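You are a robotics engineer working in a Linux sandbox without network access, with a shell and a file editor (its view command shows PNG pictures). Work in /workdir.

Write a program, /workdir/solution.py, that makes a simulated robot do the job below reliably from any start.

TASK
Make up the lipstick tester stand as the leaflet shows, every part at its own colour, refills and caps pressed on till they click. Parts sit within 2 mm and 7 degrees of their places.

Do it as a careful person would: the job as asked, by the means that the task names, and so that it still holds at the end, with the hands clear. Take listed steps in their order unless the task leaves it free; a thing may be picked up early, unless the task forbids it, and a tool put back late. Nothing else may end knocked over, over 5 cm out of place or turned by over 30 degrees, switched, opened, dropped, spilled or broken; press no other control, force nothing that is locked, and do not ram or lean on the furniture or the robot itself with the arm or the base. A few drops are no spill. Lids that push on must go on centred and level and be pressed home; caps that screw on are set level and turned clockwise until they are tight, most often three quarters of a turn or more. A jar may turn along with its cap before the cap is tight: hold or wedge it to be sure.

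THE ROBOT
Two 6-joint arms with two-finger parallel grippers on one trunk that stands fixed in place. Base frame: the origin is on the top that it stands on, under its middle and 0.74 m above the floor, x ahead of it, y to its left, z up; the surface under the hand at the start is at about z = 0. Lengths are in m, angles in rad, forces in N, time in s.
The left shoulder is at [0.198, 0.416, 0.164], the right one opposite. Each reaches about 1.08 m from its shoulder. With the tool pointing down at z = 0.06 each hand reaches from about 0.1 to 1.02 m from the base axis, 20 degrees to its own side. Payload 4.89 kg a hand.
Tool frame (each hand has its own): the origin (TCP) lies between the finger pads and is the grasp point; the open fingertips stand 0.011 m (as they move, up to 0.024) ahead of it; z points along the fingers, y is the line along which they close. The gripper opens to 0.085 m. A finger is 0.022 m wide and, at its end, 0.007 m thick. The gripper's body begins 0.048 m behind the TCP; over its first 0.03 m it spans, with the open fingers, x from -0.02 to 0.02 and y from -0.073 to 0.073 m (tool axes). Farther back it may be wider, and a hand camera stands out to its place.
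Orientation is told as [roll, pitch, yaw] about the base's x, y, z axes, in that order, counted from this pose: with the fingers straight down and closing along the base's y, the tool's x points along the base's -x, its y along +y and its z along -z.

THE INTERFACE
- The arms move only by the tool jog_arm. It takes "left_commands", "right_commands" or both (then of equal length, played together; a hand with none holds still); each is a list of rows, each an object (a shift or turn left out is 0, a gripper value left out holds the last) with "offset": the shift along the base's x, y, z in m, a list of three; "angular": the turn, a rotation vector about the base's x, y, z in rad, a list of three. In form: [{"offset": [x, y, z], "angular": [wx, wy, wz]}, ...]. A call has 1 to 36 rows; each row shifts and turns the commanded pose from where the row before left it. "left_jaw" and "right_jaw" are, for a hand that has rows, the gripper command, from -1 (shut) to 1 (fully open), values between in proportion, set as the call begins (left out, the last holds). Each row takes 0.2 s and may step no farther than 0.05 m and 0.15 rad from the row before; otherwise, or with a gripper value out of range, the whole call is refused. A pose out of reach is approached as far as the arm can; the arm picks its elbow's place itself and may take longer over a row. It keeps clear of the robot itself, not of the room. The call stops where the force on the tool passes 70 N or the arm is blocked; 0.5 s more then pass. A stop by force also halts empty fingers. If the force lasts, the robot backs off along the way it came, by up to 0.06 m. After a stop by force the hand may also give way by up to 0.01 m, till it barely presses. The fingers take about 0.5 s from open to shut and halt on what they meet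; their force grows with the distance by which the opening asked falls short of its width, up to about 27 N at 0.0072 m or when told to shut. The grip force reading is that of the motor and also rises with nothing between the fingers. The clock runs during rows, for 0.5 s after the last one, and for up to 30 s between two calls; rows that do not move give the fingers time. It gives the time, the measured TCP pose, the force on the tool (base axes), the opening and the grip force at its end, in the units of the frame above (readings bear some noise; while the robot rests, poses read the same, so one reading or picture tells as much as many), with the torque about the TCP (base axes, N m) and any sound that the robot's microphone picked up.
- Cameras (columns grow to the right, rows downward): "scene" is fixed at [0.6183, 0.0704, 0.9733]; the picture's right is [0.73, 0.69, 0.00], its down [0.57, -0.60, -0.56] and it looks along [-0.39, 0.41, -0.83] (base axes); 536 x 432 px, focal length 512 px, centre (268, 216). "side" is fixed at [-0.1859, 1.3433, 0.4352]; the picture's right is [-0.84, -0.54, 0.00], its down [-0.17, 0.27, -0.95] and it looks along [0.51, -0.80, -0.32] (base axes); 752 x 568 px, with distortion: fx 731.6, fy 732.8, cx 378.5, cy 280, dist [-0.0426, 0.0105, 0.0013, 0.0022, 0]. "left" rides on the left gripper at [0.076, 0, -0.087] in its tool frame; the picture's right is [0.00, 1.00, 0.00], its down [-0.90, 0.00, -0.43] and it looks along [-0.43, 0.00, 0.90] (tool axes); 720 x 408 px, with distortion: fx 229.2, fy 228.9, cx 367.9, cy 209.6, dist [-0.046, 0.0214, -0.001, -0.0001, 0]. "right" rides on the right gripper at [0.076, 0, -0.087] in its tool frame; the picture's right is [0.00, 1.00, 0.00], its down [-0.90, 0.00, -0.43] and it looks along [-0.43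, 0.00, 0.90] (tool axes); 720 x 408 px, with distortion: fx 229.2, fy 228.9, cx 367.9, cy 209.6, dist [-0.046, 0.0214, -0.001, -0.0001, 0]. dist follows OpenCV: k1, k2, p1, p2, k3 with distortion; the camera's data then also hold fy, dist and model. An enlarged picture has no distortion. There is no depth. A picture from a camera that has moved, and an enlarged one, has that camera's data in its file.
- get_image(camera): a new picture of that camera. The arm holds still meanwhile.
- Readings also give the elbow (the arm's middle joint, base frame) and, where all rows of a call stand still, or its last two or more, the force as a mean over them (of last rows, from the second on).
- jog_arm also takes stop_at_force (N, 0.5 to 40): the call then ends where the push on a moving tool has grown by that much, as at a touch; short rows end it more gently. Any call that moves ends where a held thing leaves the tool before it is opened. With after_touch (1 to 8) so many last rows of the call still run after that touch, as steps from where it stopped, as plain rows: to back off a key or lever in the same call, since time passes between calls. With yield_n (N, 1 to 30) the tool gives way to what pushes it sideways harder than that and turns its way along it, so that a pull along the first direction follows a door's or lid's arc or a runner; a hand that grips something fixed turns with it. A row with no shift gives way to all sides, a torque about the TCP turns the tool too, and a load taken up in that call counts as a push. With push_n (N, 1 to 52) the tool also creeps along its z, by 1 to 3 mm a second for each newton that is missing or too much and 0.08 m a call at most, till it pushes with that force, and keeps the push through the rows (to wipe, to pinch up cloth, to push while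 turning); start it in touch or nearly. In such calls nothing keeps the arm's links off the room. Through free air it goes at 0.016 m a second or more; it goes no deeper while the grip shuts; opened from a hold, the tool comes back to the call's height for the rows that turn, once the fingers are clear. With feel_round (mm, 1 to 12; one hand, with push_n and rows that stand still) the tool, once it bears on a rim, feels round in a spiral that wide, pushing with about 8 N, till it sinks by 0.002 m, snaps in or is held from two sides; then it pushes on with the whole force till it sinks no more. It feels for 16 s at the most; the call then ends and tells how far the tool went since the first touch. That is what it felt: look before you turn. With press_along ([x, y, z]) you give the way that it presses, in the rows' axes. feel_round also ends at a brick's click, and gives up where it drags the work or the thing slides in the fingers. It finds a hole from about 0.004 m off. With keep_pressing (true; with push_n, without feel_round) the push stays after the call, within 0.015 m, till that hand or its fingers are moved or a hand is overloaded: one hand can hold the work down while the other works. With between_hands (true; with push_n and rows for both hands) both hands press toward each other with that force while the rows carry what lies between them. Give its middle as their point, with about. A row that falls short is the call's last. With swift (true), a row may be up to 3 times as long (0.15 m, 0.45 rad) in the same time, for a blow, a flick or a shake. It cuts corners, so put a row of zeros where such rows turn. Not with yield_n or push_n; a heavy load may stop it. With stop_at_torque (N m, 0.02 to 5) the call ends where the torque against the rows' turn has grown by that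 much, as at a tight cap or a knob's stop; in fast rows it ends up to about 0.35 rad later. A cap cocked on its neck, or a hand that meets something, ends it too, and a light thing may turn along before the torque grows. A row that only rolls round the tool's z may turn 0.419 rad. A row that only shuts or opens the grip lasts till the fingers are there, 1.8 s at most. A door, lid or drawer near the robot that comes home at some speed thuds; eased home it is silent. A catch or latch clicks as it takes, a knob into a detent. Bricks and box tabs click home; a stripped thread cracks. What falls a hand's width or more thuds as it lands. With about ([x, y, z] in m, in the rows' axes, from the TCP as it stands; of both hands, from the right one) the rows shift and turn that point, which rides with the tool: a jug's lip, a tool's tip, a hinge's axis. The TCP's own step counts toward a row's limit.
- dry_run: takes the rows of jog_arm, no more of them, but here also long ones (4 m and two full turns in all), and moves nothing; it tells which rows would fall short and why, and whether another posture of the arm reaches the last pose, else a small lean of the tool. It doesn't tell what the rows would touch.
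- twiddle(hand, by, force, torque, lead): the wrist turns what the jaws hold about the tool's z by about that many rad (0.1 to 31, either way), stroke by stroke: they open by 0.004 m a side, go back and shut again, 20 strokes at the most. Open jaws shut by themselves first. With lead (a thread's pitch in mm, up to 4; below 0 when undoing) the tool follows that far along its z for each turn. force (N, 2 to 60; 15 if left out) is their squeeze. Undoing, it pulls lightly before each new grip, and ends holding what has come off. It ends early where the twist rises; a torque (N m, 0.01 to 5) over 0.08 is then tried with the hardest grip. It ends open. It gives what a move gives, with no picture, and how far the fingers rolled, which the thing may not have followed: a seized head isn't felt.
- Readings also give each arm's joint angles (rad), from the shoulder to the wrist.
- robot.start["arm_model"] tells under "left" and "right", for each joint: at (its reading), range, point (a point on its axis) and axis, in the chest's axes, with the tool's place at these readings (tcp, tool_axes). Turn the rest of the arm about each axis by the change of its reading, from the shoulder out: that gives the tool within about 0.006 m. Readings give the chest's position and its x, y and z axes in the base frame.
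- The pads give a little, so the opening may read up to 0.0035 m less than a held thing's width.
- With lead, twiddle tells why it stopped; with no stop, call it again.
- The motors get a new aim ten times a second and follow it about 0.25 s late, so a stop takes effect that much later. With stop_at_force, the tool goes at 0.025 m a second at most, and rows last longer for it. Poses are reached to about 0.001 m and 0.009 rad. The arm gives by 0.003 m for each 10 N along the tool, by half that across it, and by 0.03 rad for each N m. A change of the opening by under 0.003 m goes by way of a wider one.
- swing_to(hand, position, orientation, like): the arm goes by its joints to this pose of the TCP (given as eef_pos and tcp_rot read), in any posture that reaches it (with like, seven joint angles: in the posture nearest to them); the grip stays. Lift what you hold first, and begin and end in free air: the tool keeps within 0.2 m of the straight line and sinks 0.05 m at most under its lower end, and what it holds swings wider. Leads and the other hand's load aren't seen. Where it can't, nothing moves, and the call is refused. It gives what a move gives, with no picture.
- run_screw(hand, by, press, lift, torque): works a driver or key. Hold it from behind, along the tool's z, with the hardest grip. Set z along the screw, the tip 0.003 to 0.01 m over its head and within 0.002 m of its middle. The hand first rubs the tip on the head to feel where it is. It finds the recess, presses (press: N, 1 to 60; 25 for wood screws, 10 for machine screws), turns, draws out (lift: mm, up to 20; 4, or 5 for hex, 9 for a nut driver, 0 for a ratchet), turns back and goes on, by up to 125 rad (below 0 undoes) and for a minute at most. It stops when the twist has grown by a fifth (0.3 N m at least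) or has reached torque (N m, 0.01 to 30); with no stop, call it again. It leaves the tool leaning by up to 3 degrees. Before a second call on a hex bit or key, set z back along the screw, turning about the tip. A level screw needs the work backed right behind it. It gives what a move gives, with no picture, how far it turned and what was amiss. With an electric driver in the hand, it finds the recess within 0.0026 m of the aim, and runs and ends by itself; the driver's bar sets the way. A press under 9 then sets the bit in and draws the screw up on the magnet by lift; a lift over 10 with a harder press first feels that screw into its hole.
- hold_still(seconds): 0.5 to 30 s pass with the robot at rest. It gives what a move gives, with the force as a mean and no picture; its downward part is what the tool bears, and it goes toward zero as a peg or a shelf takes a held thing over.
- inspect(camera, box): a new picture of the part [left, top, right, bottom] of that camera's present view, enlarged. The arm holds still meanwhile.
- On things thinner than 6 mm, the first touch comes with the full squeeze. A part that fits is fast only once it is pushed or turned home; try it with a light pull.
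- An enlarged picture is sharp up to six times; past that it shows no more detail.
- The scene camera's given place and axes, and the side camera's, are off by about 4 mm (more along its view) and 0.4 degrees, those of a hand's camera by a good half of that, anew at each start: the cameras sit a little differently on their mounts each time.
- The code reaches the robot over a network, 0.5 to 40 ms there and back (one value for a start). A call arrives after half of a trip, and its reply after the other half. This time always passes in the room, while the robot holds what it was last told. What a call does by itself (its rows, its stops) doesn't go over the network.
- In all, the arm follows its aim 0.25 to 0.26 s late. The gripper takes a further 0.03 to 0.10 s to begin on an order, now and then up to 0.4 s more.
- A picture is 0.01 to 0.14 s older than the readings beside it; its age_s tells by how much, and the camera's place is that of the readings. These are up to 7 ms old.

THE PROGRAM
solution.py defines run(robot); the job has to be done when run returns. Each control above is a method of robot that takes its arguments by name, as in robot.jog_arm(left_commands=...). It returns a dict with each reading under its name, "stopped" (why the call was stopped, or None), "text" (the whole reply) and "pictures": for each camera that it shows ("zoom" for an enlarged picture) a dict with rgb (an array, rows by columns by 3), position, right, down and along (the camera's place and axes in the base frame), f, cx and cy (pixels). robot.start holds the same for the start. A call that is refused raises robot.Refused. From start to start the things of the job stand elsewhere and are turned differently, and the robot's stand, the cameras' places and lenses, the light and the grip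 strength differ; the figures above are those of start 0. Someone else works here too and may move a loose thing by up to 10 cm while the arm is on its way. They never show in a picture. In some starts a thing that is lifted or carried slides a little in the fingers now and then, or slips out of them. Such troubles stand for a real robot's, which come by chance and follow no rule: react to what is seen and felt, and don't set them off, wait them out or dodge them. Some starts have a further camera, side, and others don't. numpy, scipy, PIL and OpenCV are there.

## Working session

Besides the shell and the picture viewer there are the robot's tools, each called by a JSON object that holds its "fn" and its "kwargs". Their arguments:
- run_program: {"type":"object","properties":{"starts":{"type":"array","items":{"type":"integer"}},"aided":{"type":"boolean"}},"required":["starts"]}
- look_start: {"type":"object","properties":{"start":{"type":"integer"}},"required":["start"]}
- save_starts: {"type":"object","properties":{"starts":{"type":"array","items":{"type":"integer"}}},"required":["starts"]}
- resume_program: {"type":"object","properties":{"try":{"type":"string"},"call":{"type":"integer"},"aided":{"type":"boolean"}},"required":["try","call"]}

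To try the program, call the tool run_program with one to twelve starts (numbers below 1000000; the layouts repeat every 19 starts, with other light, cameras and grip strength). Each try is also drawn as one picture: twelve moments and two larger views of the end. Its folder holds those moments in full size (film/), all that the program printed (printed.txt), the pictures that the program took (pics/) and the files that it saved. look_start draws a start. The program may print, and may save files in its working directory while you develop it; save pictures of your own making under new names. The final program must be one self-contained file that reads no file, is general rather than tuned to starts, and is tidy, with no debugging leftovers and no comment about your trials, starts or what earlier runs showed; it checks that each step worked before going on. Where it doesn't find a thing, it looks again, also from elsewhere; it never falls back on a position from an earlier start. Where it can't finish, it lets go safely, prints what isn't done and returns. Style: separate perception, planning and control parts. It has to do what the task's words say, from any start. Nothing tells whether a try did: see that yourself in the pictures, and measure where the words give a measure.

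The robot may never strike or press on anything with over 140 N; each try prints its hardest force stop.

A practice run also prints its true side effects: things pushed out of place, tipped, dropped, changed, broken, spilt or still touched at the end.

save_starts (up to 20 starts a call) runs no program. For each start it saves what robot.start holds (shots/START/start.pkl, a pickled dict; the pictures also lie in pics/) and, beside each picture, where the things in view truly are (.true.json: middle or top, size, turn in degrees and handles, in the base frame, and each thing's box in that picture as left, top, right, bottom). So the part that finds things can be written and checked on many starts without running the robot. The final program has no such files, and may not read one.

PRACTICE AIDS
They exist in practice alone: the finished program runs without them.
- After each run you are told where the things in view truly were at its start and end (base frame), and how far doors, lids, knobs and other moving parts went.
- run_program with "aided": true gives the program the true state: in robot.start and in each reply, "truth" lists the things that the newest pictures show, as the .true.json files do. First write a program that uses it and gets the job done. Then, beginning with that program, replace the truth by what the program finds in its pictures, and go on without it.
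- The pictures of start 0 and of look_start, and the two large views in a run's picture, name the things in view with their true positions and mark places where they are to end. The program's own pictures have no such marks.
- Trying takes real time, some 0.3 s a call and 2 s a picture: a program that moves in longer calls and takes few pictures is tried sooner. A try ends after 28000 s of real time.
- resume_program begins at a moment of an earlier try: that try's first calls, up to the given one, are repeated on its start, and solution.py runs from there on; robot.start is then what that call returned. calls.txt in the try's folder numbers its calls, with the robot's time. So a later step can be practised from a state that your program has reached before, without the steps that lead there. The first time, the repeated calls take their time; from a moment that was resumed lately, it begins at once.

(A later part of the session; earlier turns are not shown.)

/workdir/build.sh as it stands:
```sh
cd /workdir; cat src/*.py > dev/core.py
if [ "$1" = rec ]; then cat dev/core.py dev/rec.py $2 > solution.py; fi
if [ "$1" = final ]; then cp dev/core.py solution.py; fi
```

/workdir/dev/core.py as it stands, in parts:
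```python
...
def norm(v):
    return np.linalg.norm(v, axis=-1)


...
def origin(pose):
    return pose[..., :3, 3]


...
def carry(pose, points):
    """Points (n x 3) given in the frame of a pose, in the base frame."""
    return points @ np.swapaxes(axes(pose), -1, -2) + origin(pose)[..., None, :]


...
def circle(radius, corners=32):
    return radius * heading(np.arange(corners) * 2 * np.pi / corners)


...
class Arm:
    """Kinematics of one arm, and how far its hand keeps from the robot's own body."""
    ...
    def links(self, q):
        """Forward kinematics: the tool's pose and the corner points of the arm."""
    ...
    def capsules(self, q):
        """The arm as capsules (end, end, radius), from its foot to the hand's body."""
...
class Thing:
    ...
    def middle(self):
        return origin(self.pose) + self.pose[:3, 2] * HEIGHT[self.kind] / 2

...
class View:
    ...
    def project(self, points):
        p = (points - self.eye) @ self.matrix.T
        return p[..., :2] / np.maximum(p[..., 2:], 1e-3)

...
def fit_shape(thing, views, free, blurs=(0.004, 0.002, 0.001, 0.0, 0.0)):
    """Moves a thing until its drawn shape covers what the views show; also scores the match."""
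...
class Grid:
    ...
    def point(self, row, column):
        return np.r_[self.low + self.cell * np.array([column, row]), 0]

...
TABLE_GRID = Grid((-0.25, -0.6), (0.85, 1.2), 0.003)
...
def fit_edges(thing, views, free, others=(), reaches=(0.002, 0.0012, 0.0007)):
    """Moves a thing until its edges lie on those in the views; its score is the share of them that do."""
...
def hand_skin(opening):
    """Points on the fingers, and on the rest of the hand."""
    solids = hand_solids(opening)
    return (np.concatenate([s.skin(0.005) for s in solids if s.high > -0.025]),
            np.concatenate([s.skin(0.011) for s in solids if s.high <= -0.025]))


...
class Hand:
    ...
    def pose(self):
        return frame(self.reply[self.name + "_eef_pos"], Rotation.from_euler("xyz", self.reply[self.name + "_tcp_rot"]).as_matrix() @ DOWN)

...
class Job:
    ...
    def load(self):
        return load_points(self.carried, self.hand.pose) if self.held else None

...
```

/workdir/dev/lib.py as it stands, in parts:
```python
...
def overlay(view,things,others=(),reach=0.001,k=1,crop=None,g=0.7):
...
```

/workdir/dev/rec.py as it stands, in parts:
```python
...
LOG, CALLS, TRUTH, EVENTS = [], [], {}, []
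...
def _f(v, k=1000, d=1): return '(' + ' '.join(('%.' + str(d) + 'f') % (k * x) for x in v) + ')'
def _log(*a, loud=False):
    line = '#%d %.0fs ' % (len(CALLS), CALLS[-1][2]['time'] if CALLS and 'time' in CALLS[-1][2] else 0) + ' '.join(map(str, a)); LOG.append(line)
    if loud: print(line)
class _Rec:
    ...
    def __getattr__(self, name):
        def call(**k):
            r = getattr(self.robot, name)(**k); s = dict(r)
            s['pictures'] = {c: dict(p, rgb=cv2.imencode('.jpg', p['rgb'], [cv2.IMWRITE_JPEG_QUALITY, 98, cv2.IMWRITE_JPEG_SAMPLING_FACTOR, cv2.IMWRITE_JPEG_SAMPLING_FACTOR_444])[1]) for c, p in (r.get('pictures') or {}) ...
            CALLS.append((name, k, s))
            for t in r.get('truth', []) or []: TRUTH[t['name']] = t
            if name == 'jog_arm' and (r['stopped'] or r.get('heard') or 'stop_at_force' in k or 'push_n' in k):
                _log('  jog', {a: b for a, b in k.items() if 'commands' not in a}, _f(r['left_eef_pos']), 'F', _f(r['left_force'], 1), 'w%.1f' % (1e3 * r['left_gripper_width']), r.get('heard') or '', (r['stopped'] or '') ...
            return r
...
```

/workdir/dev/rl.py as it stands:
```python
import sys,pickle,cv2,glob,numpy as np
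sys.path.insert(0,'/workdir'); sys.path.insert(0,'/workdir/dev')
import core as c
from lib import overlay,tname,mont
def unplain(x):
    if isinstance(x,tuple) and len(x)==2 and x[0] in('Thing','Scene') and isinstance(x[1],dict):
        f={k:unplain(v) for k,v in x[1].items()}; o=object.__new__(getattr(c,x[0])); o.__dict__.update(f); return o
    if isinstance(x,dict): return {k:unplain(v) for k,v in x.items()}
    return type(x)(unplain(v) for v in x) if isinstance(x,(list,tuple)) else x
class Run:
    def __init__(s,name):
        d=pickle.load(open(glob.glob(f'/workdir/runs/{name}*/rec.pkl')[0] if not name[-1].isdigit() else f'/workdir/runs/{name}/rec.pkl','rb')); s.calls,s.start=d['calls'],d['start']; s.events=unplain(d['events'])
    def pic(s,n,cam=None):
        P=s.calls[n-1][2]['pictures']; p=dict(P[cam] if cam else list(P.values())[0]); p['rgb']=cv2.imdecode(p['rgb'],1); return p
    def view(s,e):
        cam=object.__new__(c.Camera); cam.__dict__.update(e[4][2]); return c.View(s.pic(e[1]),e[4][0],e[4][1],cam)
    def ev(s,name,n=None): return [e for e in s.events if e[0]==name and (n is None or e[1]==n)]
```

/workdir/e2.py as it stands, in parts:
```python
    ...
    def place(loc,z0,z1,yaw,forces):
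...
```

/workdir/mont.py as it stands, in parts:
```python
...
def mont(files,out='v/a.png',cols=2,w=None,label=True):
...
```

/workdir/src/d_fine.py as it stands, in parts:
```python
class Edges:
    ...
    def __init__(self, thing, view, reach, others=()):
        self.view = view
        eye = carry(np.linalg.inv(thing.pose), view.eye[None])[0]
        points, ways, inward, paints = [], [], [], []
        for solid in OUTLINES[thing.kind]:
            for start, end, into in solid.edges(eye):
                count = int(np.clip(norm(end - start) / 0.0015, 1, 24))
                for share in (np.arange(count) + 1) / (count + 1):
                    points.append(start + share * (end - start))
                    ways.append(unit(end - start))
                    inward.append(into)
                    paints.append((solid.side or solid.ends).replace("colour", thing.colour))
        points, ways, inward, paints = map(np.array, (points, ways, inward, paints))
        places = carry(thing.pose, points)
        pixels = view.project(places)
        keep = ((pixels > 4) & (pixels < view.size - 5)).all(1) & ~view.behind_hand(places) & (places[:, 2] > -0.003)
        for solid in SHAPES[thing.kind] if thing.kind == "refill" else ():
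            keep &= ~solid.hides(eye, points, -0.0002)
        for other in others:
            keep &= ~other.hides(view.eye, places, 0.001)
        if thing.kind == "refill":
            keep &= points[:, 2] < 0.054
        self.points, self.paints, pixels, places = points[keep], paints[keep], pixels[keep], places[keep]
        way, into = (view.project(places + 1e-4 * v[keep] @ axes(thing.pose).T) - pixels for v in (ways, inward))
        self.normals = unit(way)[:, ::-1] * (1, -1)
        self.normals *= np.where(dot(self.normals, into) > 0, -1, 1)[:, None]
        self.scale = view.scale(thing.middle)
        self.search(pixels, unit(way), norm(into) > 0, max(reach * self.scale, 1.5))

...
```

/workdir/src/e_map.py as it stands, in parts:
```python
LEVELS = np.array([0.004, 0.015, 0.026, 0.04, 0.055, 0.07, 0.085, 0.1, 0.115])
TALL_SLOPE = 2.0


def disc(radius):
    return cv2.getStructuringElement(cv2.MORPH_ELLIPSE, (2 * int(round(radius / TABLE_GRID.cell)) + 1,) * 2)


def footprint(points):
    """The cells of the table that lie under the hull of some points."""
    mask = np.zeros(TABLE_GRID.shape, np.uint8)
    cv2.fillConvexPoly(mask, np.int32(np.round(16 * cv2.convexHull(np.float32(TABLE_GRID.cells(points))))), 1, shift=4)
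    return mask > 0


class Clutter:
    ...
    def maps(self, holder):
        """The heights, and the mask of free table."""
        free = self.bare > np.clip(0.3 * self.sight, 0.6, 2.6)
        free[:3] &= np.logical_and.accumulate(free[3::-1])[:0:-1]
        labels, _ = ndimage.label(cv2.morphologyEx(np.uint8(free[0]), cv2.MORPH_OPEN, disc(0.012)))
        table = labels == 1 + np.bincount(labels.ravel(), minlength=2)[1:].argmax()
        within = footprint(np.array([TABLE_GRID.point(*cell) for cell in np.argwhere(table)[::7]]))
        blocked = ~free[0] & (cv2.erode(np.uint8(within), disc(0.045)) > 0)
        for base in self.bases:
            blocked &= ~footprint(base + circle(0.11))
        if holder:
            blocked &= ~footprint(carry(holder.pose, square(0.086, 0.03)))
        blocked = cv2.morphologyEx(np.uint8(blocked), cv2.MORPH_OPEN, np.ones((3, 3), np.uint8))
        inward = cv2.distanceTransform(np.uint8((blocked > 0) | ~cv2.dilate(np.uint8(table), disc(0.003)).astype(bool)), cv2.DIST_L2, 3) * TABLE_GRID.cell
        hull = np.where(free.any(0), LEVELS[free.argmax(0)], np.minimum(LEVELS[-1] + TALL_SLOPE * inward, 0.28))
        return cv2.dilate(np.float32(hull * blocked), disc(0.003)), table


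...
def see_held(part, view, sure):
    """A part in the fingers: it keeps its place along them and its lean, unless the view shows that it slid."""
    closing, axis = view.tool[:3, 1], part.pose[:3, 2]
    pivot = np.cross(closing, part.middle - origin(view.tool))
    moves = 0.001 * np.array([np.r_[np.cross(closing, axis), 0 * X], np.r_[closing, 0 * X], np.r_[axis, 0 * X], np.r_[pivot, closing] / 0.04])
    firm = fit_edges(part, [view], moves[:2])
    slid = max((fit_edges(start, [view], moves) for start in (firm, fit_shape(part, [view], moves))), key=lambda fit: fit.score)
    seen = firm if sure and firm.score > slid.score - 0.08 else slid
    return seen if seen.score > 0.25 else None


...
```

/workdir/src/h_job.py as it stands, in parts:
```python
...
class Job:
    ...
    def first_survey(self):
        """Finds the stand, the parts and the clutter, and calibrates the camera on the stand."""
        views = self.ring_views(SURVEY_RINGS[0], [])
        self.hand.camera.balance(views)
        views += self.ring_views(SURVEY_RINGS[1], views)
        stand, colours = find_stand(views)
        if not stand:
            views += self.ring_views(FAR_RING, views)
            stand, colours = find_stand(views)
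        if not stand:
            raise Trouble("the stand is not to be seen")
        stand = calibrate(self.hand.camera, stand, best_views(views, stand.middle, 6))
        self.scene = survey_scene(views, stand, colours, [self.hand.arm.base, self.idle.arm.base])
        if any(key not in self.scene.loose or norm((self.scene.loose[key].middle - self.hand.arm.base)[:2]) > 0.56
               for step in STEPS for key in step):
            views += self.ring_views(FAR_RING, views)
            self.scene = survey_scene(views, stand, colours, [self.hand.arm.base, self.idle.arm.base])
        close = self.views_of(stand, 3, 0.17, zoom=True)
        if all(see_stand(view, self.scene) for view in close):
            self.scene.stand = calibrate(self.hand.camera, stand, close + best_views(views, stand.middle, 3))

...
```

View /workdir/v/a.png

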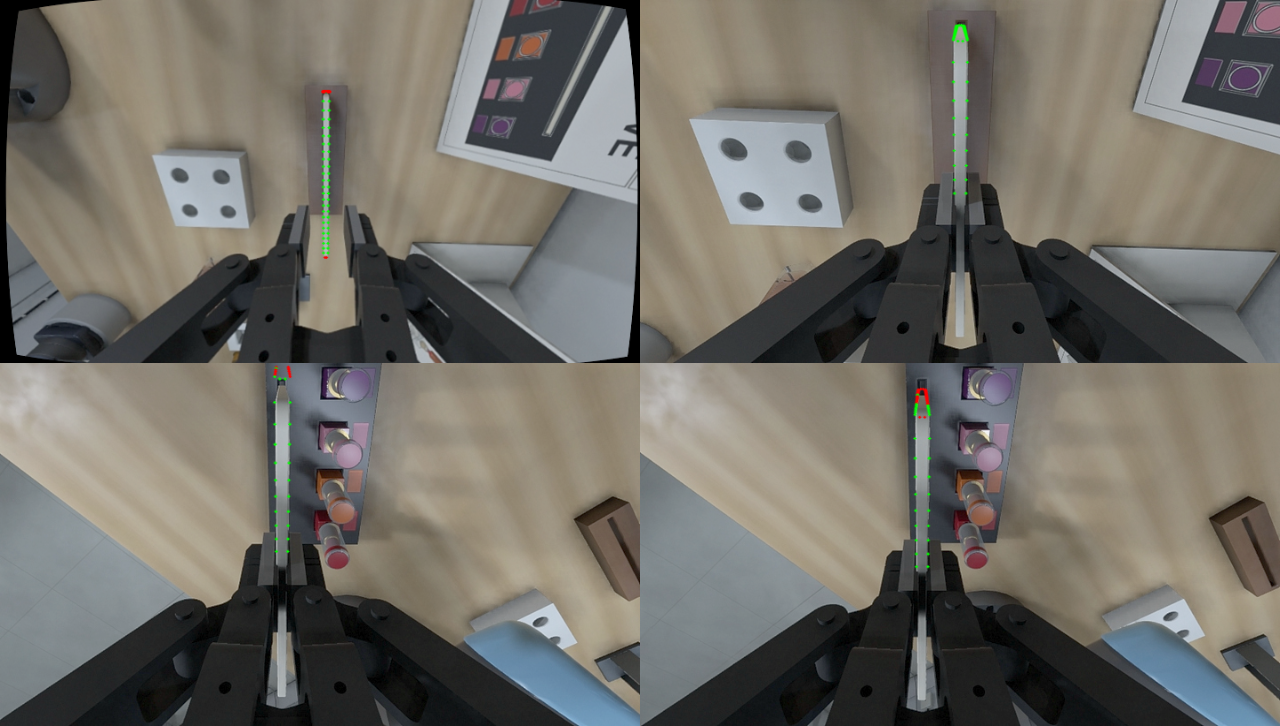

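```bash
cd /workdir/dev && cat mkscenes.py pl1.py && python - <<'E'
from rl import *
S=pickle.load(open('scenes.pkl','rb'))
for s,v in S.items():
    sc=v[0] if isinstance(v,tuple) else v
    P=np.array([c.TABLE_GRID.point(*x) for x in np.argwhere(sc.table)[::5]])
    print(s,P.min(0)[:2],P.max(0)[:2])
for n in ('011_start9','011_start11','011_start2'):
    R=Run(n); arm=c.Arm('left',R.start)
    for name,k,r in R.calls:
        if r.get('stopped') and 'limit' in r['stopped']:
            q=np.array(r['left_joint angles'])[arm.JOINTS]; L=arm.links(q)
            pts=c.carry(L['pose'],np.concatenate(c.hand_skin(0.08)))
            print(n,pts[:,0].max(),[round(max(a[0],b[0])+rr,3) for a,b,rr in arm.capsules(q)[6:]],r['stopped'])
E
```

```text
from lib import *
from core import *
out={}
for s in range(19):
    D,cam,V,stand,cols,parts,sign=perceive(s); rack=find_rack(V); T=D['truth']
    C=Clutter([np.array([.06,.42,0]),np.array([.06,-.42,0])])
    for v in V: C.add(v,parts+[stand]+[rack]*bool(rack))
    holder=Thing('holder','',shifted(sign.pose,-SIGN_FOOT*Z)); sc=Scene(stand,cols,*C.maps(holder),rack,holder)
    for p in parts+[sign]:
        t=T[tname(p)]
        if norm(p.middle-t['centre'])<0.008:
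            if p.kind=='case': p.pose=standing(origin(p.pose),np.radians(t['yaw']))
            if p.kind=='refill' and not t['tilt']: p.pose=standing(p.middle-0.0315*Z)
            if p.tilt>1.: p.pose=shifted(p.pose,(t['centre'][2]-p.middle[2])*Z)
            sc.loose[p.key]=p
    print(s,len(sc.loose),rack and rack.middle.round(2),flush=True)
    out[s]=(sc,D['start'],D['pics'][8]['qr'])
pickle.dump(out,open('scenes.pkl','wb'))
from lib import *
from core import *
import time
S=pickle.load(open('scenes.pkl','rb'))
for s in map(int,sys.argv[1:]):
    sc,start,_=S[s]; arm,rarm=Arm('left',start),Arm('right',start); others=TRUNK+rarm.capsules(np.array([0.5,0,1.05,2.62,np.pi/2,0.6]))
    cur=pointing_down(np.array([.36,.42,.24]),0.); t0=time.time(); o=[]
    for kind in('case','refill','cap','sign'):
        keys=sorted([k for k in sc.loose if k[0]==kind],key=lambda k:norm((sc.seat(*k).middle-arm.base)[:2]))
        for k in keys:
          for rep in range(3):
            p=sc.loose[k]; P=Planner(arm,others,sc,k); q=arm.joints(cur); c,b=P.transfer(p,q); w=WIDTH[kind]
            if b is None: o.append(f'{p.name}:NONE r={norm((p.middle-arm.base)[:2]):.3f}'); break
            pose,H,direct=b; hold=H.pose; lean=np.degrees(np.arccos(min(1,-hold[2,2])))*np.sign(hold[2,0])
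            r1=Planner(arm,others,sc).route(cur,backed(pose,HOVER),H.opening)
            load=carry(np.linalg.inv(pose),np.concatenate([carry(p.pose,x.skin(.008)) for x in SHAPES[kind]]))
            if direct: c2,g=P.fitting(p,hold,q); top=shifted(g@hold,(SAFE_HEIGHT-SEAT[kind])*Z)
            else: c2,g=P.setting_down(p,hold,q); top=shifted(g@hold,.04*Z)
            r2=P.route(shifted(pose,rise(p)*Z),top,w,load); cur=top
            if c>3.5 or r1 is None or r2 is None or rep: o.append('%s c%.1f/%.1f l%.0f d%.1f%s%s%s'%(p.name,c,c2,lean,H.doubt,'' if direct else ' STAND' if g[2,2]>.5 else ' LAY',' R1' if r1 is None else '',' R2' if r2 is None else ''))
            if direct: break
            sc.loose[k]=replace(p,pose=g)
          sc.loose.pop(k); sc.seated.add(k)
    print(s,'%.0fs'%(time.time()-t0),'; '.join(o),flush=True)
0 [-0.052 -0.6  ] [0.716 0.933]
1 [-0.022 -0.6  ] [0.716 0.504]
2 [-0.055 -0.573] [0.716 0.933]
3 [-0.055 -0.6  ] [0.731 0.978]
4 [-0.046 -0.531] [0.71  0.978]
5 [-0.025 -0.6  ] [0.722 0.504]
6 [-0.055 -0.531] [0.701 0.978]
7 [-0.055 -0.6  ] [0.716 0.978]
8 [-0.04  -0.573] [0.71  0.933]
9 [-0.055 -0.531] [0.725 0.978]
10 [-0.04 -0.6 ] [0.716 0.975]
11 [-0.055 -0.6  ] [0.716 0.978]
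12 [-0.052 -0.534] [0.71  0.978]
13 [-0.055 -0.6  ] [0.71  0.978]
14 [-0.055 -0.531] [0.707 0.978]
15 [-0.052 -0.531] [0.71  0.978]
16 [-0.055 -0.531] [0.719 0.978]
17 [-0.055 -0.6  ] [0.719 0.936]
18 [-0.055 -0.531] [0.71  0.978]
011_start9 0.7499052201820487 [np.float64(0.606), np.float64(0.624), np.float64(0.723), np.float64(0.757)] stopped in row 22 (left hand): the force on the tool passed its limit at 70 N (the readings are from after the stop); the commanded pose is now the measured one
011_start11 0.7521492488359217 [np.float64(0.614), np.float64(0.623), np.float64(0.722), np.float64(0.758)] stopped in row 22 (left hand): the force on the tool passed its limit at 70 N (the readings are from after the stop); the commanded pose is now the measured one
011_start2 0.7545441318744409 [np.float64(0.617), np.float64(0.654), np.float64(0.75), np.float64(0.775)] stopped in row 21 (left hand): the force on the tool passed its limit at 70 N (the readings are from after the stop); the commanded pose is now the measured one
011_start2 0.7531557839725174 [np.float64(0.599), np.float64(0.636), np.float64(0.732), np.float64(0.78)] stopped in row 8 (left hand): the force on the tool passed its limit at 74 N (the readings are from after the stop); the commanded pose is now the measured one
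011_start2 0.7503850264049443 [np.float64(0.582), np.float64(0.62), np.float64(0.714), np.float64(0.784)] stopped in row 4 (left hand): the force on the tool passed its limit at 86 N (the readings are from after the stop); the commanded pose is now the measured one
```

```bash
cd /workdir/dev && python - <<'E'
from rl import *
R=Run('011_start2')
ims=[]
for n in (304,307,311):
    e=[e for e in R.events if e[1]==n and e[0]=='see_held'][0]; v=R.view(e); part=e[2][0]
    T=e[5]['cream header sign']; print(T)
    closing, axis = v.tool[:3, 1], part.pose[:3, 2]
    pivot = np.cross(closing, part.middle - c.origin(v.tool))
    moves = 0.001 * np.array([np.r_[np.cross(closing, axis), 0 * c.X], np.r_[closing, 0 * c.X], np.r_[axis, 0 * c.X], np.r_[pivot, closing] / 0.04])
    firm=c.fit_edges(part,[v],moves[:2]); s2=c.fit_edges(firm,[v],moves); s3=c.fit_shape(part,[v],moves); s4=c.fit_edges(s3,[v],moves)
    print(n,v.size,[(round(x.score,2),((x.middle-T['centre'])*1e3).round(1),round(np.degrees(x.tilt),1)) for x in (firm,s2,s3,s4)])
    im=overlay(v,[firm],k=2); cx=int(v.project(firm.middle[None])[0,0]*2)
    ims.append(im[:,max(0,cx-90):cx+90]); ims.append(cv2.resize(v.rgb[...,::-1],None,fx=2,fy=2)[:,max(0,cx-90):cx+90])
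mont(ims,'/workdir/v/a.png',6)
E
```

```text
{'name': 'cream header sign', 'centre': [0.405, 0.318, 0.085], 'size': [0.14, 0.004, 0.1], 'yaw': -88.0, 'tilt': 0, 'foot_top_z': [0.035, 0.135]}
304 [720 411] [(0.75, array([ 0.2, -0.2,  0.3]), np.float64(0.1)), (0.74, array([ 0.2, -0.3, -3.2]), np.float64(0.1)), (0.68, array([-0. ,  2.1,  2.2]), np.float64(5.7)), (0.5, array([ 0. ,  2.7, -5.4]), np.float64(6.7))]
{'name': 'cream header sign', 'centre': [0.173, 0.683, 0.164], 'size': [0.14, 0.004, 0.1], 'yaw': -131.0, 'tilt': 0, 'foot_top_z': [0.114, 0.215]}
307 [720 411] [(0.49, array([-0.4,  0.3,  0.5]), np.float64(0.2)), (0.45, array([0.5, 1.3, 0.8]), np.float64(1.5)), (0.6, array([ 6.7,  7.9, 12.3]), np.float64(5.1)), (0.59, array([ 7.4,  9.2, -1.1]), np.float64(6.4))]
{'name': 'cream header sign', 'centre': [0.172, 0.683, 0.163], 'size': [0.14, 0.004, 0.1], 'yaw': -131.0, 'tilt': 3, 'foot_top_z': [0.11, 0.217]}
311 [720 411] [(0.53, array([0.8, 1. , 2.2]), np.float64(0.1)), (0.51, array([ 2.7,  3.1, -2. ]), np.float64(3.4)), (0.7, array([-1. , -1.2, 14.7]), np.float64(5.3)), (0.57, array([0.1, 0.2, 4.8]), np.float64(1.6))]
```

View /workdir/v/a.png

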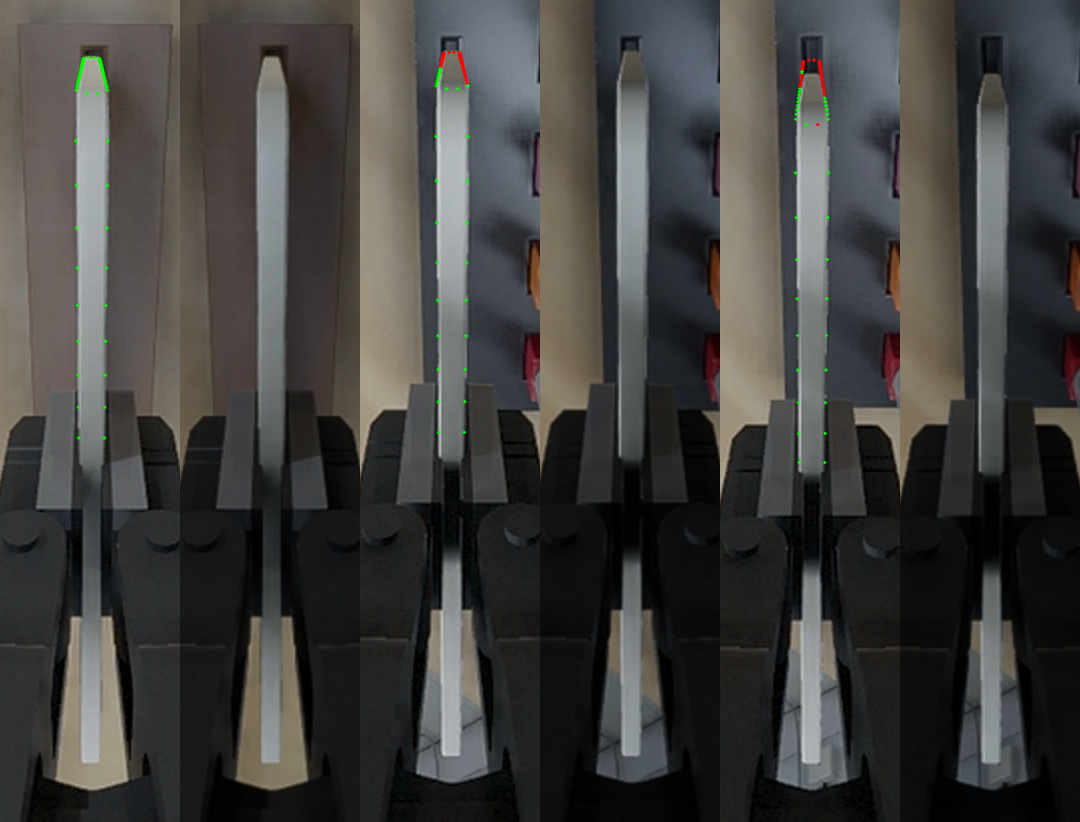

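```bash
cd /workdir && python - <<'E'
import re
def sub(f,a,b,n=1):
    s=open(f).read(); assert s.count(a)>=1,(f,a); open(f,'w').write(s.replace(a,b) if n==0 else s.replace(a,b,n))
sub('src/e_map.py','TALL_SLOPE = 2.0\n','TALL_SLOPE, OWN_ROOM, WALL = 2.0, 0.64, 1.0\n')
sub('src/e_map.py','''        return cv2.dilate(np.float32(hull * blocked), disc(0.003)), table''','''        walls = ~within & ~footprint(self.bases[0] + circle(OWN_ROOM))
        return cv2.dilate(np.float32(hull * blocked + WALL * walls), disc(0.003)), table''')
sub('src/e_map.py','"""The heights, and the mask of free table."""','"""The heights, and the mask of free table. All that is off the table and away from the arm counts as wall."""')
sub('src/h_job.py','''        if any(key not in self.scene.loose or norm((self.scene.loose[key].middle - self.hand.arm.base)[:2]) > 0.56
               for step in STEPS for key in step):''','''        places = [(part.middle - self.hand.arm.base)[:2] for part in self.scene.loose.values()]
        if len(places) < sum(map(len, STEPS)) or any(norm(place) > 0.56 and place[1] < 0 for place in places):''')
sub('src/d_fine.py','''self.points, self.paints, pixels, places =''','''self.points, self.paints, pixels, places =''')
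sub('src/e_map.py','''    seen = firm if sure and firm.score > slid.score - 0.08 else slid''','''    seen = firm if sure and (firm.score > slid.score - 0.08 or part.kind == "sign") else slid''')
sub('dev/rec.py',"CALLS[-1][2]['time'] if CALLS and 'time' in CALLS[-1][2] else 0","next((x[2]['time'] for x in CALLS[::-1] if 'time' in x[2]), 0)")
sub('dev/rec.py',"(r['stopped'] or '')[:70], [x for x in r if ' ' in x and 'joint' not in x and 'chest' not in x] or '')","(r['stopped'] or '').replace('stopped in row', 'STOP').replace('(left hand): ', '').replace('the force on the tool changed by as much as was asked', 'touch').split(';')[0][:110], [x for x in r if ' ' in x and 'joint' not in x and 'chest' not in x and 'stop' not in x] or '')")
sub('dev/rec.py',"'F', _f(r['left_force'], 1)","'F', _f(r['left_force'], 1)")
E
sh build.sh rec && python -c "import solution"
```

```text
(no output)
```

{"fn": "run_program", "kwargs": {"starts": [0,1,3,4,5,6,7,8,9,10,11,12], "aided": true}}

```text
start 0: the simulator could not run this start; take another

start 1: the simulator could not run this start; take another

start 3: the program ran to its end; ended at 1122 s after 605 calls; force stops 0; side effects: none; picture: runs/012_start3/film.png
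truly, at the start (base frame, m): black tester stand middle [0.197, 0.692, 0.013], turned -77.0 degrees; red lipstick case middle [0.403, 0.529, 0.018], turned -145.0 degrees; orange lipstick case middle [0.465, 0.729, 0.018], turned -101.0 degrees; pink lipstick case middle [0.322, 0.538, 0.018], turned -146.0 degrees; purple lipstick case middle [0.377, 0.636, 0.018], turned -70.0 degrees; cream header sign middle [0.424, 0.254, 0.055], turned -53.0 degrees; red lipstick refill middle [0.18, 0.255, 0.031], turned -63.0 degrees; red-topped cap middle [0.307, 0.867, 0.024], turned -73.0 degrees; orange lipstick refill middle [0.173, 0.467, 0.031], turned -73.0 degrees; orange-topped cap middle [0.454, 0.791, 0.024], turned 106.0 degrees; pink lipstick refill middle [0.28, 0.241, 0.031], turned -112.0 degrees; pink-topped cap middle [0.362, 0.756, 0.024], turned -82.0 degrees; purple lipstick refill middle [0.21, 0.407, 0.031], turned 152.0 degrees; purple-topped cap middle [0.383, 0.797, 0.024], turned -70.0 degrees; spray pump middle [0.355, 0.13, 0.057], turned -90.0 degrees; leaflet middle [0.639, 0.025, 0.133], turned -90.0 degrees
truly, at the end (base frame, m): black tester stand middle [0.197, 0.692, 0.013], turned -77.0 degrees; red lipstick case middle [0.17, 0.757, 0.03], turned -77.0 degrees; orange lipstick case middle [0.18, 0.712, 0.03], turned 13.0 degrees; pink lipstick case middle [0.191, 0.667, 0.03], turned -168.0 degrees; purple lipstick case middle [0.201, 0.623, 0.03], turned -78.0 degrees; cream header sign middle [0.309, 0.624, 0.019], turned 59.0 degrees; red lipstick refill middle [0.17, 0.757, 0.059], turned 69.0 degrees; red-topped cap middle [0.17, 0.757, 0.074], turned 0.0 degrees; orange lipstick refill middle [0.18, 0.712, 0.059], turned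 15.0 degrees; orange-topped cap middle [0.18, 0.712, 0.074], turned -106.0 degrees; pink lipstick refill middle [0.191, 0.667, 0.059], turned -84.0 degrees; pink-topped cap middle [0.191, 0.667, 0.074], turned -56.0 degrees; purple lipstick refill middle [0.201, 0.623, 0.059], turned 104.0 degrees; purple-topped cap middle [0.201, 0.623, 0.074], turned 172.0 degrees
#138 262s TROUBLE the part is not home
#139 264s search [('refill', 'purple')]
#172 325s TROUBLE the part is not home
#173 327s search [('refill', 'purple')]
#370 696s TROUBLE the arm did not get where it was sent
#370 696s TROUBLE the part is not in the fingers
#371 697s search [('sign', '')]
#409 770s TROUBLE a part is not to be seen
#410 773s search [('sign', '')]
#448 840s TROUBLE a part is not to be seen
#449 843s search [('sign', '')]
#487 910s TROUBLE a part is not to be seen
#488 913s search [('sign', '')]
#526 980s TROUBLE a part is not to be seen
#527 983s search [('sign', '')]
#565 1050s TROUBLE a part is not to be seen
#566 1052s search [('sign', '')]
#604 1120s TROUBLE there is no way to take the part
Not done: sign
#605 1122s end cpu 187

start 4: the program ran to its end; ended at 765 s after 397 calls; force stops 0; side effects: none; picture: runs/012_start4/film.png
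truly, at the start (base frame, m): black tester stand middle [0.265, 0.585, 0.013], turned -153.0 degrees; red lipstick case middle [0.312, 0.736, 0.018], turned 140.0 degrees; orange lipstick case middle [0.235, 0.806, 0.018], turned 153.0 degrees; pink lipstick case middle [0.46, 0.723, 0.018], turned -179.0 degrees; purple lipstick case middle [0.287, 0.8, 0.018], turned 20.0 degrees; cream header sign middle [0.43, 0.29, 0.055], turned -95.0 degrees; red lipstick refill middle [0.256, 0.247, 0.031], turned -122.0 degrees; red-topped cap middle [0.324, 0.931, 0.024], turned -122.0 degrees; orange lipstick refill middle [0.2, 0.435, 0.038], turned -132.0 degrees; orange-topped cap middle [0.266, 0.877, 0.024], turned -68.0 degrees; pink lipstick refill middle [0.332, 0.281, 0.031], turned -78.0 degrees; pink-topped cap middle [0.441, 0.851, 0.024], turned -69.0 degrees; purple lipstick refill middle [0.367, 0.401, 0.031], turned -11.0 degrees; purple-topped cap middle [0.382, 0.721, 0.024], turned -124.0 degrees; spray pump middle [0.355, 0.13, 0.057], turned -90.0 degrees; leaflet middle [0.639, 0.025, 0.133], turned -90.0 degrees
truly, at the end (base frame, m): black tester stand middle [0.265, 0.585, 0.013], turned -153.0 degrees; red lipstick case middle [0.321, 0.627, 0.03], turned -63.0 degrees; orange lipstick case middle [0.28, 0.606, 0.03], turned -62.0 degrees; pink lipstick case middle [0.24, 0.585, 0.03], turned 27.0 degrees; purple lipstick case middle [0.199, 0.564, 0.03], turned -152.0 degrees; cream header sign middle [0.282, 0.553, 0.062], turned 28.0 degrees; red lipstick refill middle [0.321, 0.627, 0.059], turned 11.0 degrees; red-topped cap middle [0.321, 0.627, 0.074], turned -124.0 degrees; orange lipstick refill middle [0.28, 0.606, 0.059],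 turned 47.0 degrees; orange-topped cap middle [0.28, 0.606, 0.074], turned -144.0 degrees; pink lipstick refill middle [0.24, 0.585, 0.059], turned 70.0 degrees; pink-topped cap middle [0.24, 0.585, 0.074], turned -27.0 degrees; purple lipstick refill middle [0.199, 0.564, 0.059], turned -134.0 degrees; purple-topped cap middle [0.199, 0.564, 0.074], turned 69.0 degrees; refill holder middle [0.241, 0.376, 0.014], turned -112.0 degrees; leaflet middle [0.61, 0.533, 0.133], turned -85.0 degrees
#71 161s find_stand_again 
#78 173s find_stand_again 
#85 184s find_stand_again 
#92 195s find_stand_again 
#94 199s TROUBLE the part does not line up
#94 199s set_down 
#102 214s search [('case', 'pink')]
#232 458s TROUBLE the part is not home
#233 460s search [('refill', 'orange')]
The tester stand is made up.
#397 765s end cpu 167

start 5: the simulator could not run this start; take another

start 6: the program ran to its end; ended at 1382 s after 717 calls; force stops 0; side effects: none; picture: runs/012_start6/film.png
truly, at the start (base frame, m): black tester stand middle [0.217, 0.594, 0.013], turned -94.0 degrees; red lipstick case middle [0.388, 0.581, 0.018], turned 91.0 degrees; orange lipstick case middle [0.349, 0.692, 0.018], turned -62.0 degrees; pink lipstick case middle [0.225, 0.817, 0.018], turned -70.0 degrees; purple lipstick case middle [0.242, 0.926, 0.018], turned -109.0 degrees; cream header sign middle [0.378, 0.282, 0.055], turned -85.0 degrees; red lipstick refill middle [0.129, 0.208, 0.031], turned -122.0 degrees; red-topped cap middle [0.361, 0.932, 0.024], turned 88.0 degrees; orange lipstick refill middle [0.192, 0.346, 0.01], turned -163.0 degrees; orange-topped cap middle [0.401, 0.835, 0.024], turned 89.0 degrees; pink lipstick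 refill middle [0.32, 0.263, 0.031], turned -3.0 degrees; pink-topped cap middle [0.293, 0.752, 0.024], turned 88.0 degrees; purple lipstick refill middle [0.295, 0.379, 0.039], turned -87.0 degrees; purple-topped cap middle [0.444, 0.665, 0.024], turned 49.0 degrees; spray pump middle [0.355, 0.13, 0.057], turned -90.0 degrees; leaflet middle [0.639, 0.025, 0.133], turned -90.0 degrees
truly, at the end (base frame, m): black tester stand middle [0.217, 0.594, 0.013], turned -94.0 degrees; red lipstick case middle [0.21, 0.665, 0.03], turned 86.0 degrees; orange lipstick case middle [0.207, 0.619, 0.03], turned -4.0 degrees; pink lipstick case middle [0.204, 0.572, 0.03], turned 176.0 degrees; purple lipstick case middle [0.121, 0.507, 0.011], turned -70.0 degrees; cream header sign middle [0.378, 0.282, 0.055], turned -85.0 degrees; red lipstick refill middle [0.21, 0.665, 0.059], turned -6.0 degrees; red-topped cap middle [0.21, 0.665, 0.074], turned -34.0 degrees; orange lipstick refill middle [0.207, 0.619, 0.059], turned -135.0 degrees; orange-topped cap middle [0.207, 0.619, 0.074], turned 26.0 degrees; pink lipstick refill middle [0.204, 0.572, 0.059], turned -158.0 degrees; pink-topped cap middle [0.204, 0.572, 0.074], turned 127.0 degrees; purple lipstick refill middle [0.11, 0.535, 0.011], turned -148.0 degrees; purple-topped cap middle [0.105, 0.548, 0.011], turned -158.0 degrees; refill holder middle [0.272, 0.354, 0.014], turned -87.0 degrees; leaflet middle [0.604, 0.504, 0.133], turned -89.0 degrees
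#87 167s TROUBLE the part is not home
#88 168s search [('case', 'pink')]
#134 256s set_down 
#137 266s TROUBLE the part is not seen in the fingers
#137 266s set_down 
#145 280s search [('case', 'pink')]
#268 508s set_down 
#286 546s set_down 
#304 576s find_stand_again 
#308 586s find_stand_again 
#312 596s find_stand_again 
#316 606s find_stand_again 
#320 615s find_stand_again 
#324 625s find_stand_again 
#328 635s find_stand_again 
#332 644s find_stand_again 
#334 649s TROUBLE the part does not line up
#334 649s set_down 
#342 665s search [('refill', 'orange')]
#459 887s TROUBLE the part is not home
#460 889s search [('cap', 'orange')]
#498 958s TROUBLE a part is not to be seen
#499 960s search [('cap', 'orange')]
#537 1032s TROUBLE a part is not to be seen
#538 1034s search [('cap', 'orange')]
#576 1105s TROUBLE a part is not to be seen
#577 1108s search [('cap', 'orange')]
#615 1179s TROUBLE a part is not to be seen
#616 1183s search [('cap', 'orange')]
#654 1254s TROUBLE there is no way to take the part
#655 1258s search [('cap', 'orange')]
#694 1336s TROUBLE a part is not to be seen
Not done: orange cap, sign
#717 1382s end cpu 210

start 7: the program ran to its end; ended at 399 s after 205 calls; force stops 0; side effects: none; picture: runs/012_start7/film.png
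truly, at the start (base frame, m): black tester stand middle [0.289, 0.63, 0.013], turned 1.0 degrees; red lipstick case middle [0.355, 0.888, 0.018], turned -10.0 degrees; orange lipstick case middle [0.48, 0.561, 0.018], turned -136.0 degrees; pink lipstick case middle [0.295, 0.806, 0.018], turned 34.0 degrees; purple lipstick case middle [0.228, 0.772, 0.018], turned -51.0 degrees; cream header sign middle [0.414, 0.37, 0.055], turned -111.0 degrees; red lipstick refill middle [0.14, 0.3, 0.031], turned -109.0 degrees; red-topped cap middle [0.478, 0.918, 0.024], turned 40.0 degrees; orange lipstick refill middle [0.193, 0.454, 0.031], turned -76.0 degrees; orange-topped cap middle [0.461, 0.755, 0.024], turned -98.0 degrees; pink lipstick refill middle [0.338, 0.385, 0.031], turned 76.0 degrees; pink-topped cap middle [0.34, 0.789, 0.024], turned -12.0 degrees; purple lipstick refill middle [0.29, 0.395, 0.031], turned -150.0 degrees; purple-topped cap middle [0.408, 0.816, 0.024], turned 13.0 degrees; spray pump middle [0.355, 0.13, 0.057], turned -90.0 degrees; pump holder middle [0.355, 0.13, 0.041], turned -90.0 degrees
truly, at the end (base frame, m): black tester stand middle [0.289, 0.63, 0.013], turned 1.0 degrees; red lipstick case middle [0.22, 0.616, 0.03], turned 91.0 degrees; orange lipstick case middle [0.338, 0.492, 0.011], turned -75.0 degrees; pink lipstick case middle [0.312, 0.618, 0.03], turned 1.0 degrees; purple lipstick case middle [0.358, 0.619, 0.03], turned -179.0 degrees; cream header sign middle [0.414, 0.37, 0.055], turned -111.0 degrees; red lipstick refill middle [0.14, 0.3, 0.031], turned -109.0 degrees; red-topped cap middle [0.478, 0.918, 0.024], turned 40.0 degrees; orange lipstick refill middle [0.193, 0.454, 0.031], turned -76.0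 degrees; orange-topped cap middle [0.461, 0.755, 0.024], turned -98.0 degrees; pink lipstick refill middle [0.338, 0.385, 0.031], turned 76.0 degrees; pink-topped cap middle [0.34, 0.789, 0.024], turned -12.0 degrees; purple lipstick refill middle [0.29, 0.395, 0.031], turned -150.0 degrees; purple-topped cap middle [0.408, 0.816, 0.024], turned 13.0 degrees; leaflet middle [0.629, 0.624, 0.133], turned -92.0 degrees; slotted sign holder middle [0.414, 0.37, 0.009], turned -111.0 degrees
#67 154s set_down 
#76 176s TROUBLE the part is not where it was
#77 177s search [('case', 'orange')]
#93 214s set_down 
#109 242s set_down 
#125 269s set_down 
#141 293s set_down 
#157 316s set_down 
Not done: orange case, red refill, orange refill, pink refill, purple refill, red cap, orange cap, pink cap, purple cap, sign
#205 398s end cpu 144

start 8: the program ran to its end; ended at 780 s after 384 calls; force stops 0; side effects: none; picture: runs/012_start8/film.png
truly, at the start (base frame, m): black tester stand middle [0.288, 0.567, 0.013], turned -27.0 degrees; red lipstick case middle [0.159, 0.841, 0.018], turned 76.0 degrees; orange lipstick case middle [0.279, 0.739, 0.018], turned 42.0 degrees; pink lipstick case middle [0.233, 0.78, 0.018], turned 81.0 degrees; purple lipstick case middle [0.271, 0.692, 0.018], turned 46.0 degrees; cream header sign middle [0.36, 0.329, 0.055], turned -93.0 degrees; red lipstick refill middle [0.172, 0.171, 0.031], turned 55.0 degrees; red-topped cap middle [0.299, 0.817, 0.024], turned -102.0 degrees; orange lipstick refill middle [0.158, 0.266, 0.009], turned -134.0 degrees; orange-topped cap middle [0.303, 0.859, 0.024], turned -57.0 degrees; pink lipstick refill middle [0.283, 0.308, 0.039], turned -75.0 degrees; pink-topped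 cap middle [0.364, 0.766, 0.024], turned 161.0 degrees; purple lipstick refill middle [0.271, 0.354, 0.039], turned -75.0 degrees; purple-topped cap middle [0.376, 0.71, 0.024], turned -104.0 degrees; spray pump middle [0.355, 0.08, 0.057], turned -90.0 degrees; leaflet middle [0.584, 0.43, 0.133], turned -88.0 degrees
truly, at the end (base frame, m): black tester stand middle [0.288, 0.567, 0.013], turned -27.0 degrees; red lipstick case middle [0.222, 0.588, 0.03], turned 63.0 degrees; orange lipstick case middle [0.263, 0.566, 0.03], turned 153.0 degrees; pink lipstick case middle [0.304, 0.546, 0.03], turned -117.0 degrees; purple lipstick case middle [0.344, 0.525, 0.03], turned -27.0 degrees; cream header sign middle [0.36, 0.329, 0.055], turned -93.0 degrees; red lipstick refill middle [0.222, 0.588, 0.059], turned -77.0 degrees; red-topped cap middle [0.299, 0.817, 0.024], turned -102.0 degrees; orange lipstick refill middle [0.263, 0.566, 0.059], turned -116.0 degrees; orange-topped cap middle [0.263, 0.566, 0.074], turned -9.0 degrees; pink lipstick refill middle [0.304, 0.546, 0.059], turned -72.0 degrees; pink-topped cap middle [0.304, 0.546, 0.074], turned 59.0 degrees; purple lipstick refill middle [0.344, 0.525, 0.059], turned -56.0 degrees; purple-topped cap middle [0.344, 0.525, 0.074], turned -130.0 degrees; slotted sign holder middle [0.36, 0.329, 0.009], turned -93.0 degrees; refill holder middle [0.255, 0.325, 0.014], turned -74.0 degrees
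#155 322s find_stand_again 
#159 331s find_stand_again 
#163 340s find_stand_again 
#167 348s find_stand_again 
#171 357s find_stand_again 
#175 365s find_stand_again 
#179 373s find_stand_again 
#183 382s find_stand_again 
#185 386s TROUBLE the part does not line up
#185 386s set_down 
#193 402s search [('refill', 'orange')]
#261 526s TROUBLE there is no way to take the part
#262 528s search [('cap', 'red')]
#270 548s TROUBLE there is no way to take the part
#271 550s search [('cap', 'red')]
#279 570s TROUBLE there is no way to take the part
#280 572s search [('cap', 'red')]
#288 591s TROUBLE there is no way to take the part
#289 593s search [('cap', 'red')]
#297 613s TROUBLE there is no way to take the part
#298 615s search [('cap', 'red')]
#306 634s TROUBLE there is no way to take the part
#307 636s search [('cap', 'red')]
#315 656s TROUBLE there is no way to take the part
Not done: red cap, sign
#384 780s end cpu 164

start 9: the simulator could not run this start; take another

start 10: the program ran to its end; ended at 1203 s after 640 calls; force stops 0; side effects: none; picture: runs/012_start10/film.png
truly, at the start (base frame, m): black tester stand middle [0.183, 0.663, 0.013], turned -57.0 degrees; red lipstick case middle [0.3, 0.822, 0.018], turned 141.0 degrees; orange lipstick case middle [0.477, 0.929, 0.018], turned -123.0 degrees; pink lipstick case middle [0.223, 0.847, 0.018], turned -56.0 degrees; purple lipstick case middle [0.185, 0.457, 0.018], turned 85.0 degrees; cream header sign middle [0.412, 0.288, 0.055], turned -87.0 degrees; red lipstick refill middle [0.257, 0.257, 0.039], turned -90.0 degrees; red-topped cap middle [0.397, 0.881, 0.024], turned -101.0 degrees; orange lipstick refill middle [0.181, 0.316, 0.009], turned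 53.0 degrees; orange-topped cap middle [0.326, 0.876, 0.024], turned 56.0 degrees; pink lipstick refill middle [0.305, 0.257, 0.039], turned -90.0 degrees; pink-topped cap middle [0.359, 0.749, 0.024], turned 34.0 degrees; purple lipstick refill middle [0.312, 0.506, 0.031], turned 45.0 degrees; purple-topped cap middle [0.416, 0.607, 0.024], turned 9.0 degrees; leaflet middle [0.639, 0.025, 0.133], turned -90.0 degrees; spray pump middle [0.355, 0.13, 0.057], turned -90.0 degrees
truly, at the end (base frame, m): black tester stand middle [0.183, 0.663, 0.013], turned -57.0 degrees; red lipstick case middle [0.136, 0.714, 0.03], turned -147.0 degrees; orange lipstick case middle [0.16, 0.675, 0.03], turned 123.0 degrees; pink lipstick case middle [0.186, 0.637, 0.03], turned -147.0 degrees; purple lipstick case middle [0.211, 0.599, 0.03], turned 123.0 degrees; cream header sign middle [0.213, 0.682, 0.062], turned -57.0 degrees; red lipstick refill middle [0.136, 0.714, 0.059], turned 109.0 degrees; red-topped cap middle [0.136, 0.714, 0.074], turned -7.0 degrees; orange lipstick refill middle [0.16, 0.675, 0.059], turned 27.0 degrees; orange-topped cap middle [0.16, 0.675, 0.074], turned 149.0 degrees; pink lipstick refill middle [0.186, 0.637, 0.059], turned -163.0 degrees; pink-topped cap middle [0.186, 0.637, 0.074], turned 51.0 degrees; purple lipstick refill middle [0.211, 0.599, 0.059], turned 47.0 degrees; purple-topped cap middle [0.211, 0.599, 0.074], turned -48.0 degrees
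#57 126s TROUBLE the part is not home
#58 128s search [('case', 'purple')]
#207 397s find_stand_again 
#211 405s find_stand_again 
#215 413s find_stand_again 
#219 421s find_stand_again 
#223 429s find_stand_again 
#227 437s find_stand_again 
#231 445s find_stand_again 
#235 453s find_stand_again 
#237 457s TROUBLE the part does not line up
#237 457s set_down 
#245 473s search [('refill', 'orange')]
#405 769s TROUBLE the part is not home
#406 770s search [('sign', '')]
#444 838s TROUBLE a part is not to be seen
#445 841s search [('sign', '')]
#483 911s TROUBLE a part is not to be seen
#484 913s search [('sign', '')]
#522 983s TROUBLE a part is not to be seen
#523 985s search [('sign', '')]
#561 1055s TROUBLE a part is not to be seen
#562 1057s search [('sign', '')]
#600 1127s TROUBLE a part is not to be seen
#601 1130s search [('sign', '')]
#639 1201s TROUBLE a part is not to be seen
Not done: sign
#640 1203s end cpu 175

start 11: the program ran to its end; ended at 644 s after 348 calls; force stops 0; side effects: none; picture: runs/012_start11/film.png
truly, at the start (base frame, m): black tester stand middle [0.254, 0.664, 0.013], turned 109.0 degrees; red lipstick case middle [0.393, 0.678, 0.018], turned -98.0 degrees; orange lipstick case middle [0.135, 0.574, 0.018], turned -136.0 degrees; pink lipstick case middle [0.449, 0.701, 0.018], turned 105.0 degrees; purple lipstick case middle [0.302, 0.492, 0.018], turned -44.0 degrees; cream header sign middle [0.462, 0.314, 0.055], turned -87.0 degrees; red lipstick refill middle [0.171, 0.239, 0.031], turned -154.0 degrees; red-topped cap middle [0.5, 0.873, 0.024], turned 125.0 degrees; orange lipstick refill middle [0.376, 0.52, 0.031], turned 57.0 degrees; orange-topped cap middle [0.328, 0.826, 0.024],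 turned -25.0 degrees; pink lipstick refill middle [0.301, 0.204, 0.031], turned 38.0 degrees; pink-topped cap middle [0.257, 0.856, 0.024], turned -74.0 degrees; purple lipstick refill middle [0.284, 0.344, 0.039], turned -90.0 degrees; purple-topped cap middle [0.373, 0.806, 0.024], turned -162.0 degrees; spray pump middle [0.355, 0.13, 0.057], turned -90.0 degrees; leaflet middle [0.639, 0.025, 0.133], turned -90.0 degrees
truly, at the end (base frame, m): black tester stand middle [0.254, 0.664, 0.013], turned 109.0 degrees; red lipstick case middle [0.288, 0.603, 0.03], turned -71.0 degrees; orange lipstick case middle [0.273, 0.646, 0.03], turned -71.0 degrees; pink lipstick case middle [0.258, 0.689, 0.03], turned -161.0 degrees; purple lipstick case middle [0.244, 0.733, 0.03], turned 19.0 degrees; cream header sign middle [0.221, 0.652, 0.062], turned -71.0 degrees; red lipstick refill middle [0.288, 0.603, 0.059], turned 179.0 degrees; red-topped cap middle [0.288, 0.603, 0.074], turned 100.0 degrees; orange lipstick refill middle [0.273, 0.646, 0.059], turned 92.0 degrees; orange-topped cap middle [0.273, 0.646, 0.074], turned -35.0 degrees; pink lipstick refill middle [0.258, 0.689, 0.059], turned 58.0 degrees; pink-topped cap middle [0.258, 0.689, 0.074], turned 4.0 degrees; purple lipstick refill middle [0.244, 0.733, 0.059], turned 109.0 degrees; purple-topped cap middle [0.244, 0.733, 0.074], turned -98.0 degrees
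#308 573s TROUBLE the part is not home
#309 574s search [('sign', '')]
#347 642s TROUBLE there is no way to take the part
#348 644s search [('sign', '')]
solution.py:664: RuntimeWarning: Mean of empty slice.
  brown = np.sort([TABLE_GRID.warp(v, v["brown"], 0.012) for v in views], 0)[-3:].mean(0)
  ret = ret.dtype.type(ret / rcount)
n.py", line 1784, in run
    try: _run(_Rec(robot))
         ~~~~^^^^^^^^^^^^^
  File "solution.py", line 1725, in run
    job.work()
    ~~~~~~~~^^
  File "solution.py", line 1717, in work
    self.bring_home(key)
    ~~~~~~~~~~~~~~~^^^^^
  File "solution.py", line 1700, in bring_home
    self.search(key)
    ~~~~~~~~~~~^^^^^
  File "solution.py", line 1771, in w
    r = fn(self, *a, **k)
  File "solution.py", line 1519, in search
    found = [find_sign(views)] if key[0] == "sign" else find_parts(views, self.scene.fixtures(), self.scene.supports())
             ~~~~~~~~~^^^^^^^
  File "solution.py", line 665, in find_sign
    smooth = cv2.GaussianBlur(np.float32(brown), (0, 0), 7)
cv2.error: OpenCV(4.12.0) :-1: error: (-5:Bad argument) in function 'GaussianBlur'
> Overload resolution failed:
>  - src is not a numpy array, neither a scalar
>  - Expected Ptr<cv::UMat> for argument 'src'


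#348 644s end cpu 144

start 12: the simulator could not run this start; take another
```

```bash
cd /workdir; ls -d runs/012*; free -m; dmesg 2>/dev/null | tail -5; for s in 0 1 5 9 12; do ls runs/012_start$s 2>/dev/null; done; cat /sys/fs/cgroup/memory.events 2>/dev/null; cat /sys/fs/cgroup/memory.max 2>/dev/null; uptime
```

```text
runs/012_start0
runs/012_start1
runs/012_start10
runs/012_start11
runs/012_start12
runs/012_start3
runs/012_start4
runs/012_start5
runs/012_start6
runs/012_start7
runs/012_start8
runs/012_start9
               total        used        free      shared  buff/cache   available
Mem:            3987         422        3384          13         440        3564
Swap:              0           0           0
pics
printed.txt
solution.py
pics
printed.txt
solution.py
pics
printed.txt
solution.py
pics
printed.txt
solution.py
pics
printed.txt
solution.py
 18:44:25 up  1:57,  0 users,  load average: 0.08, 0.52, 5.59
```

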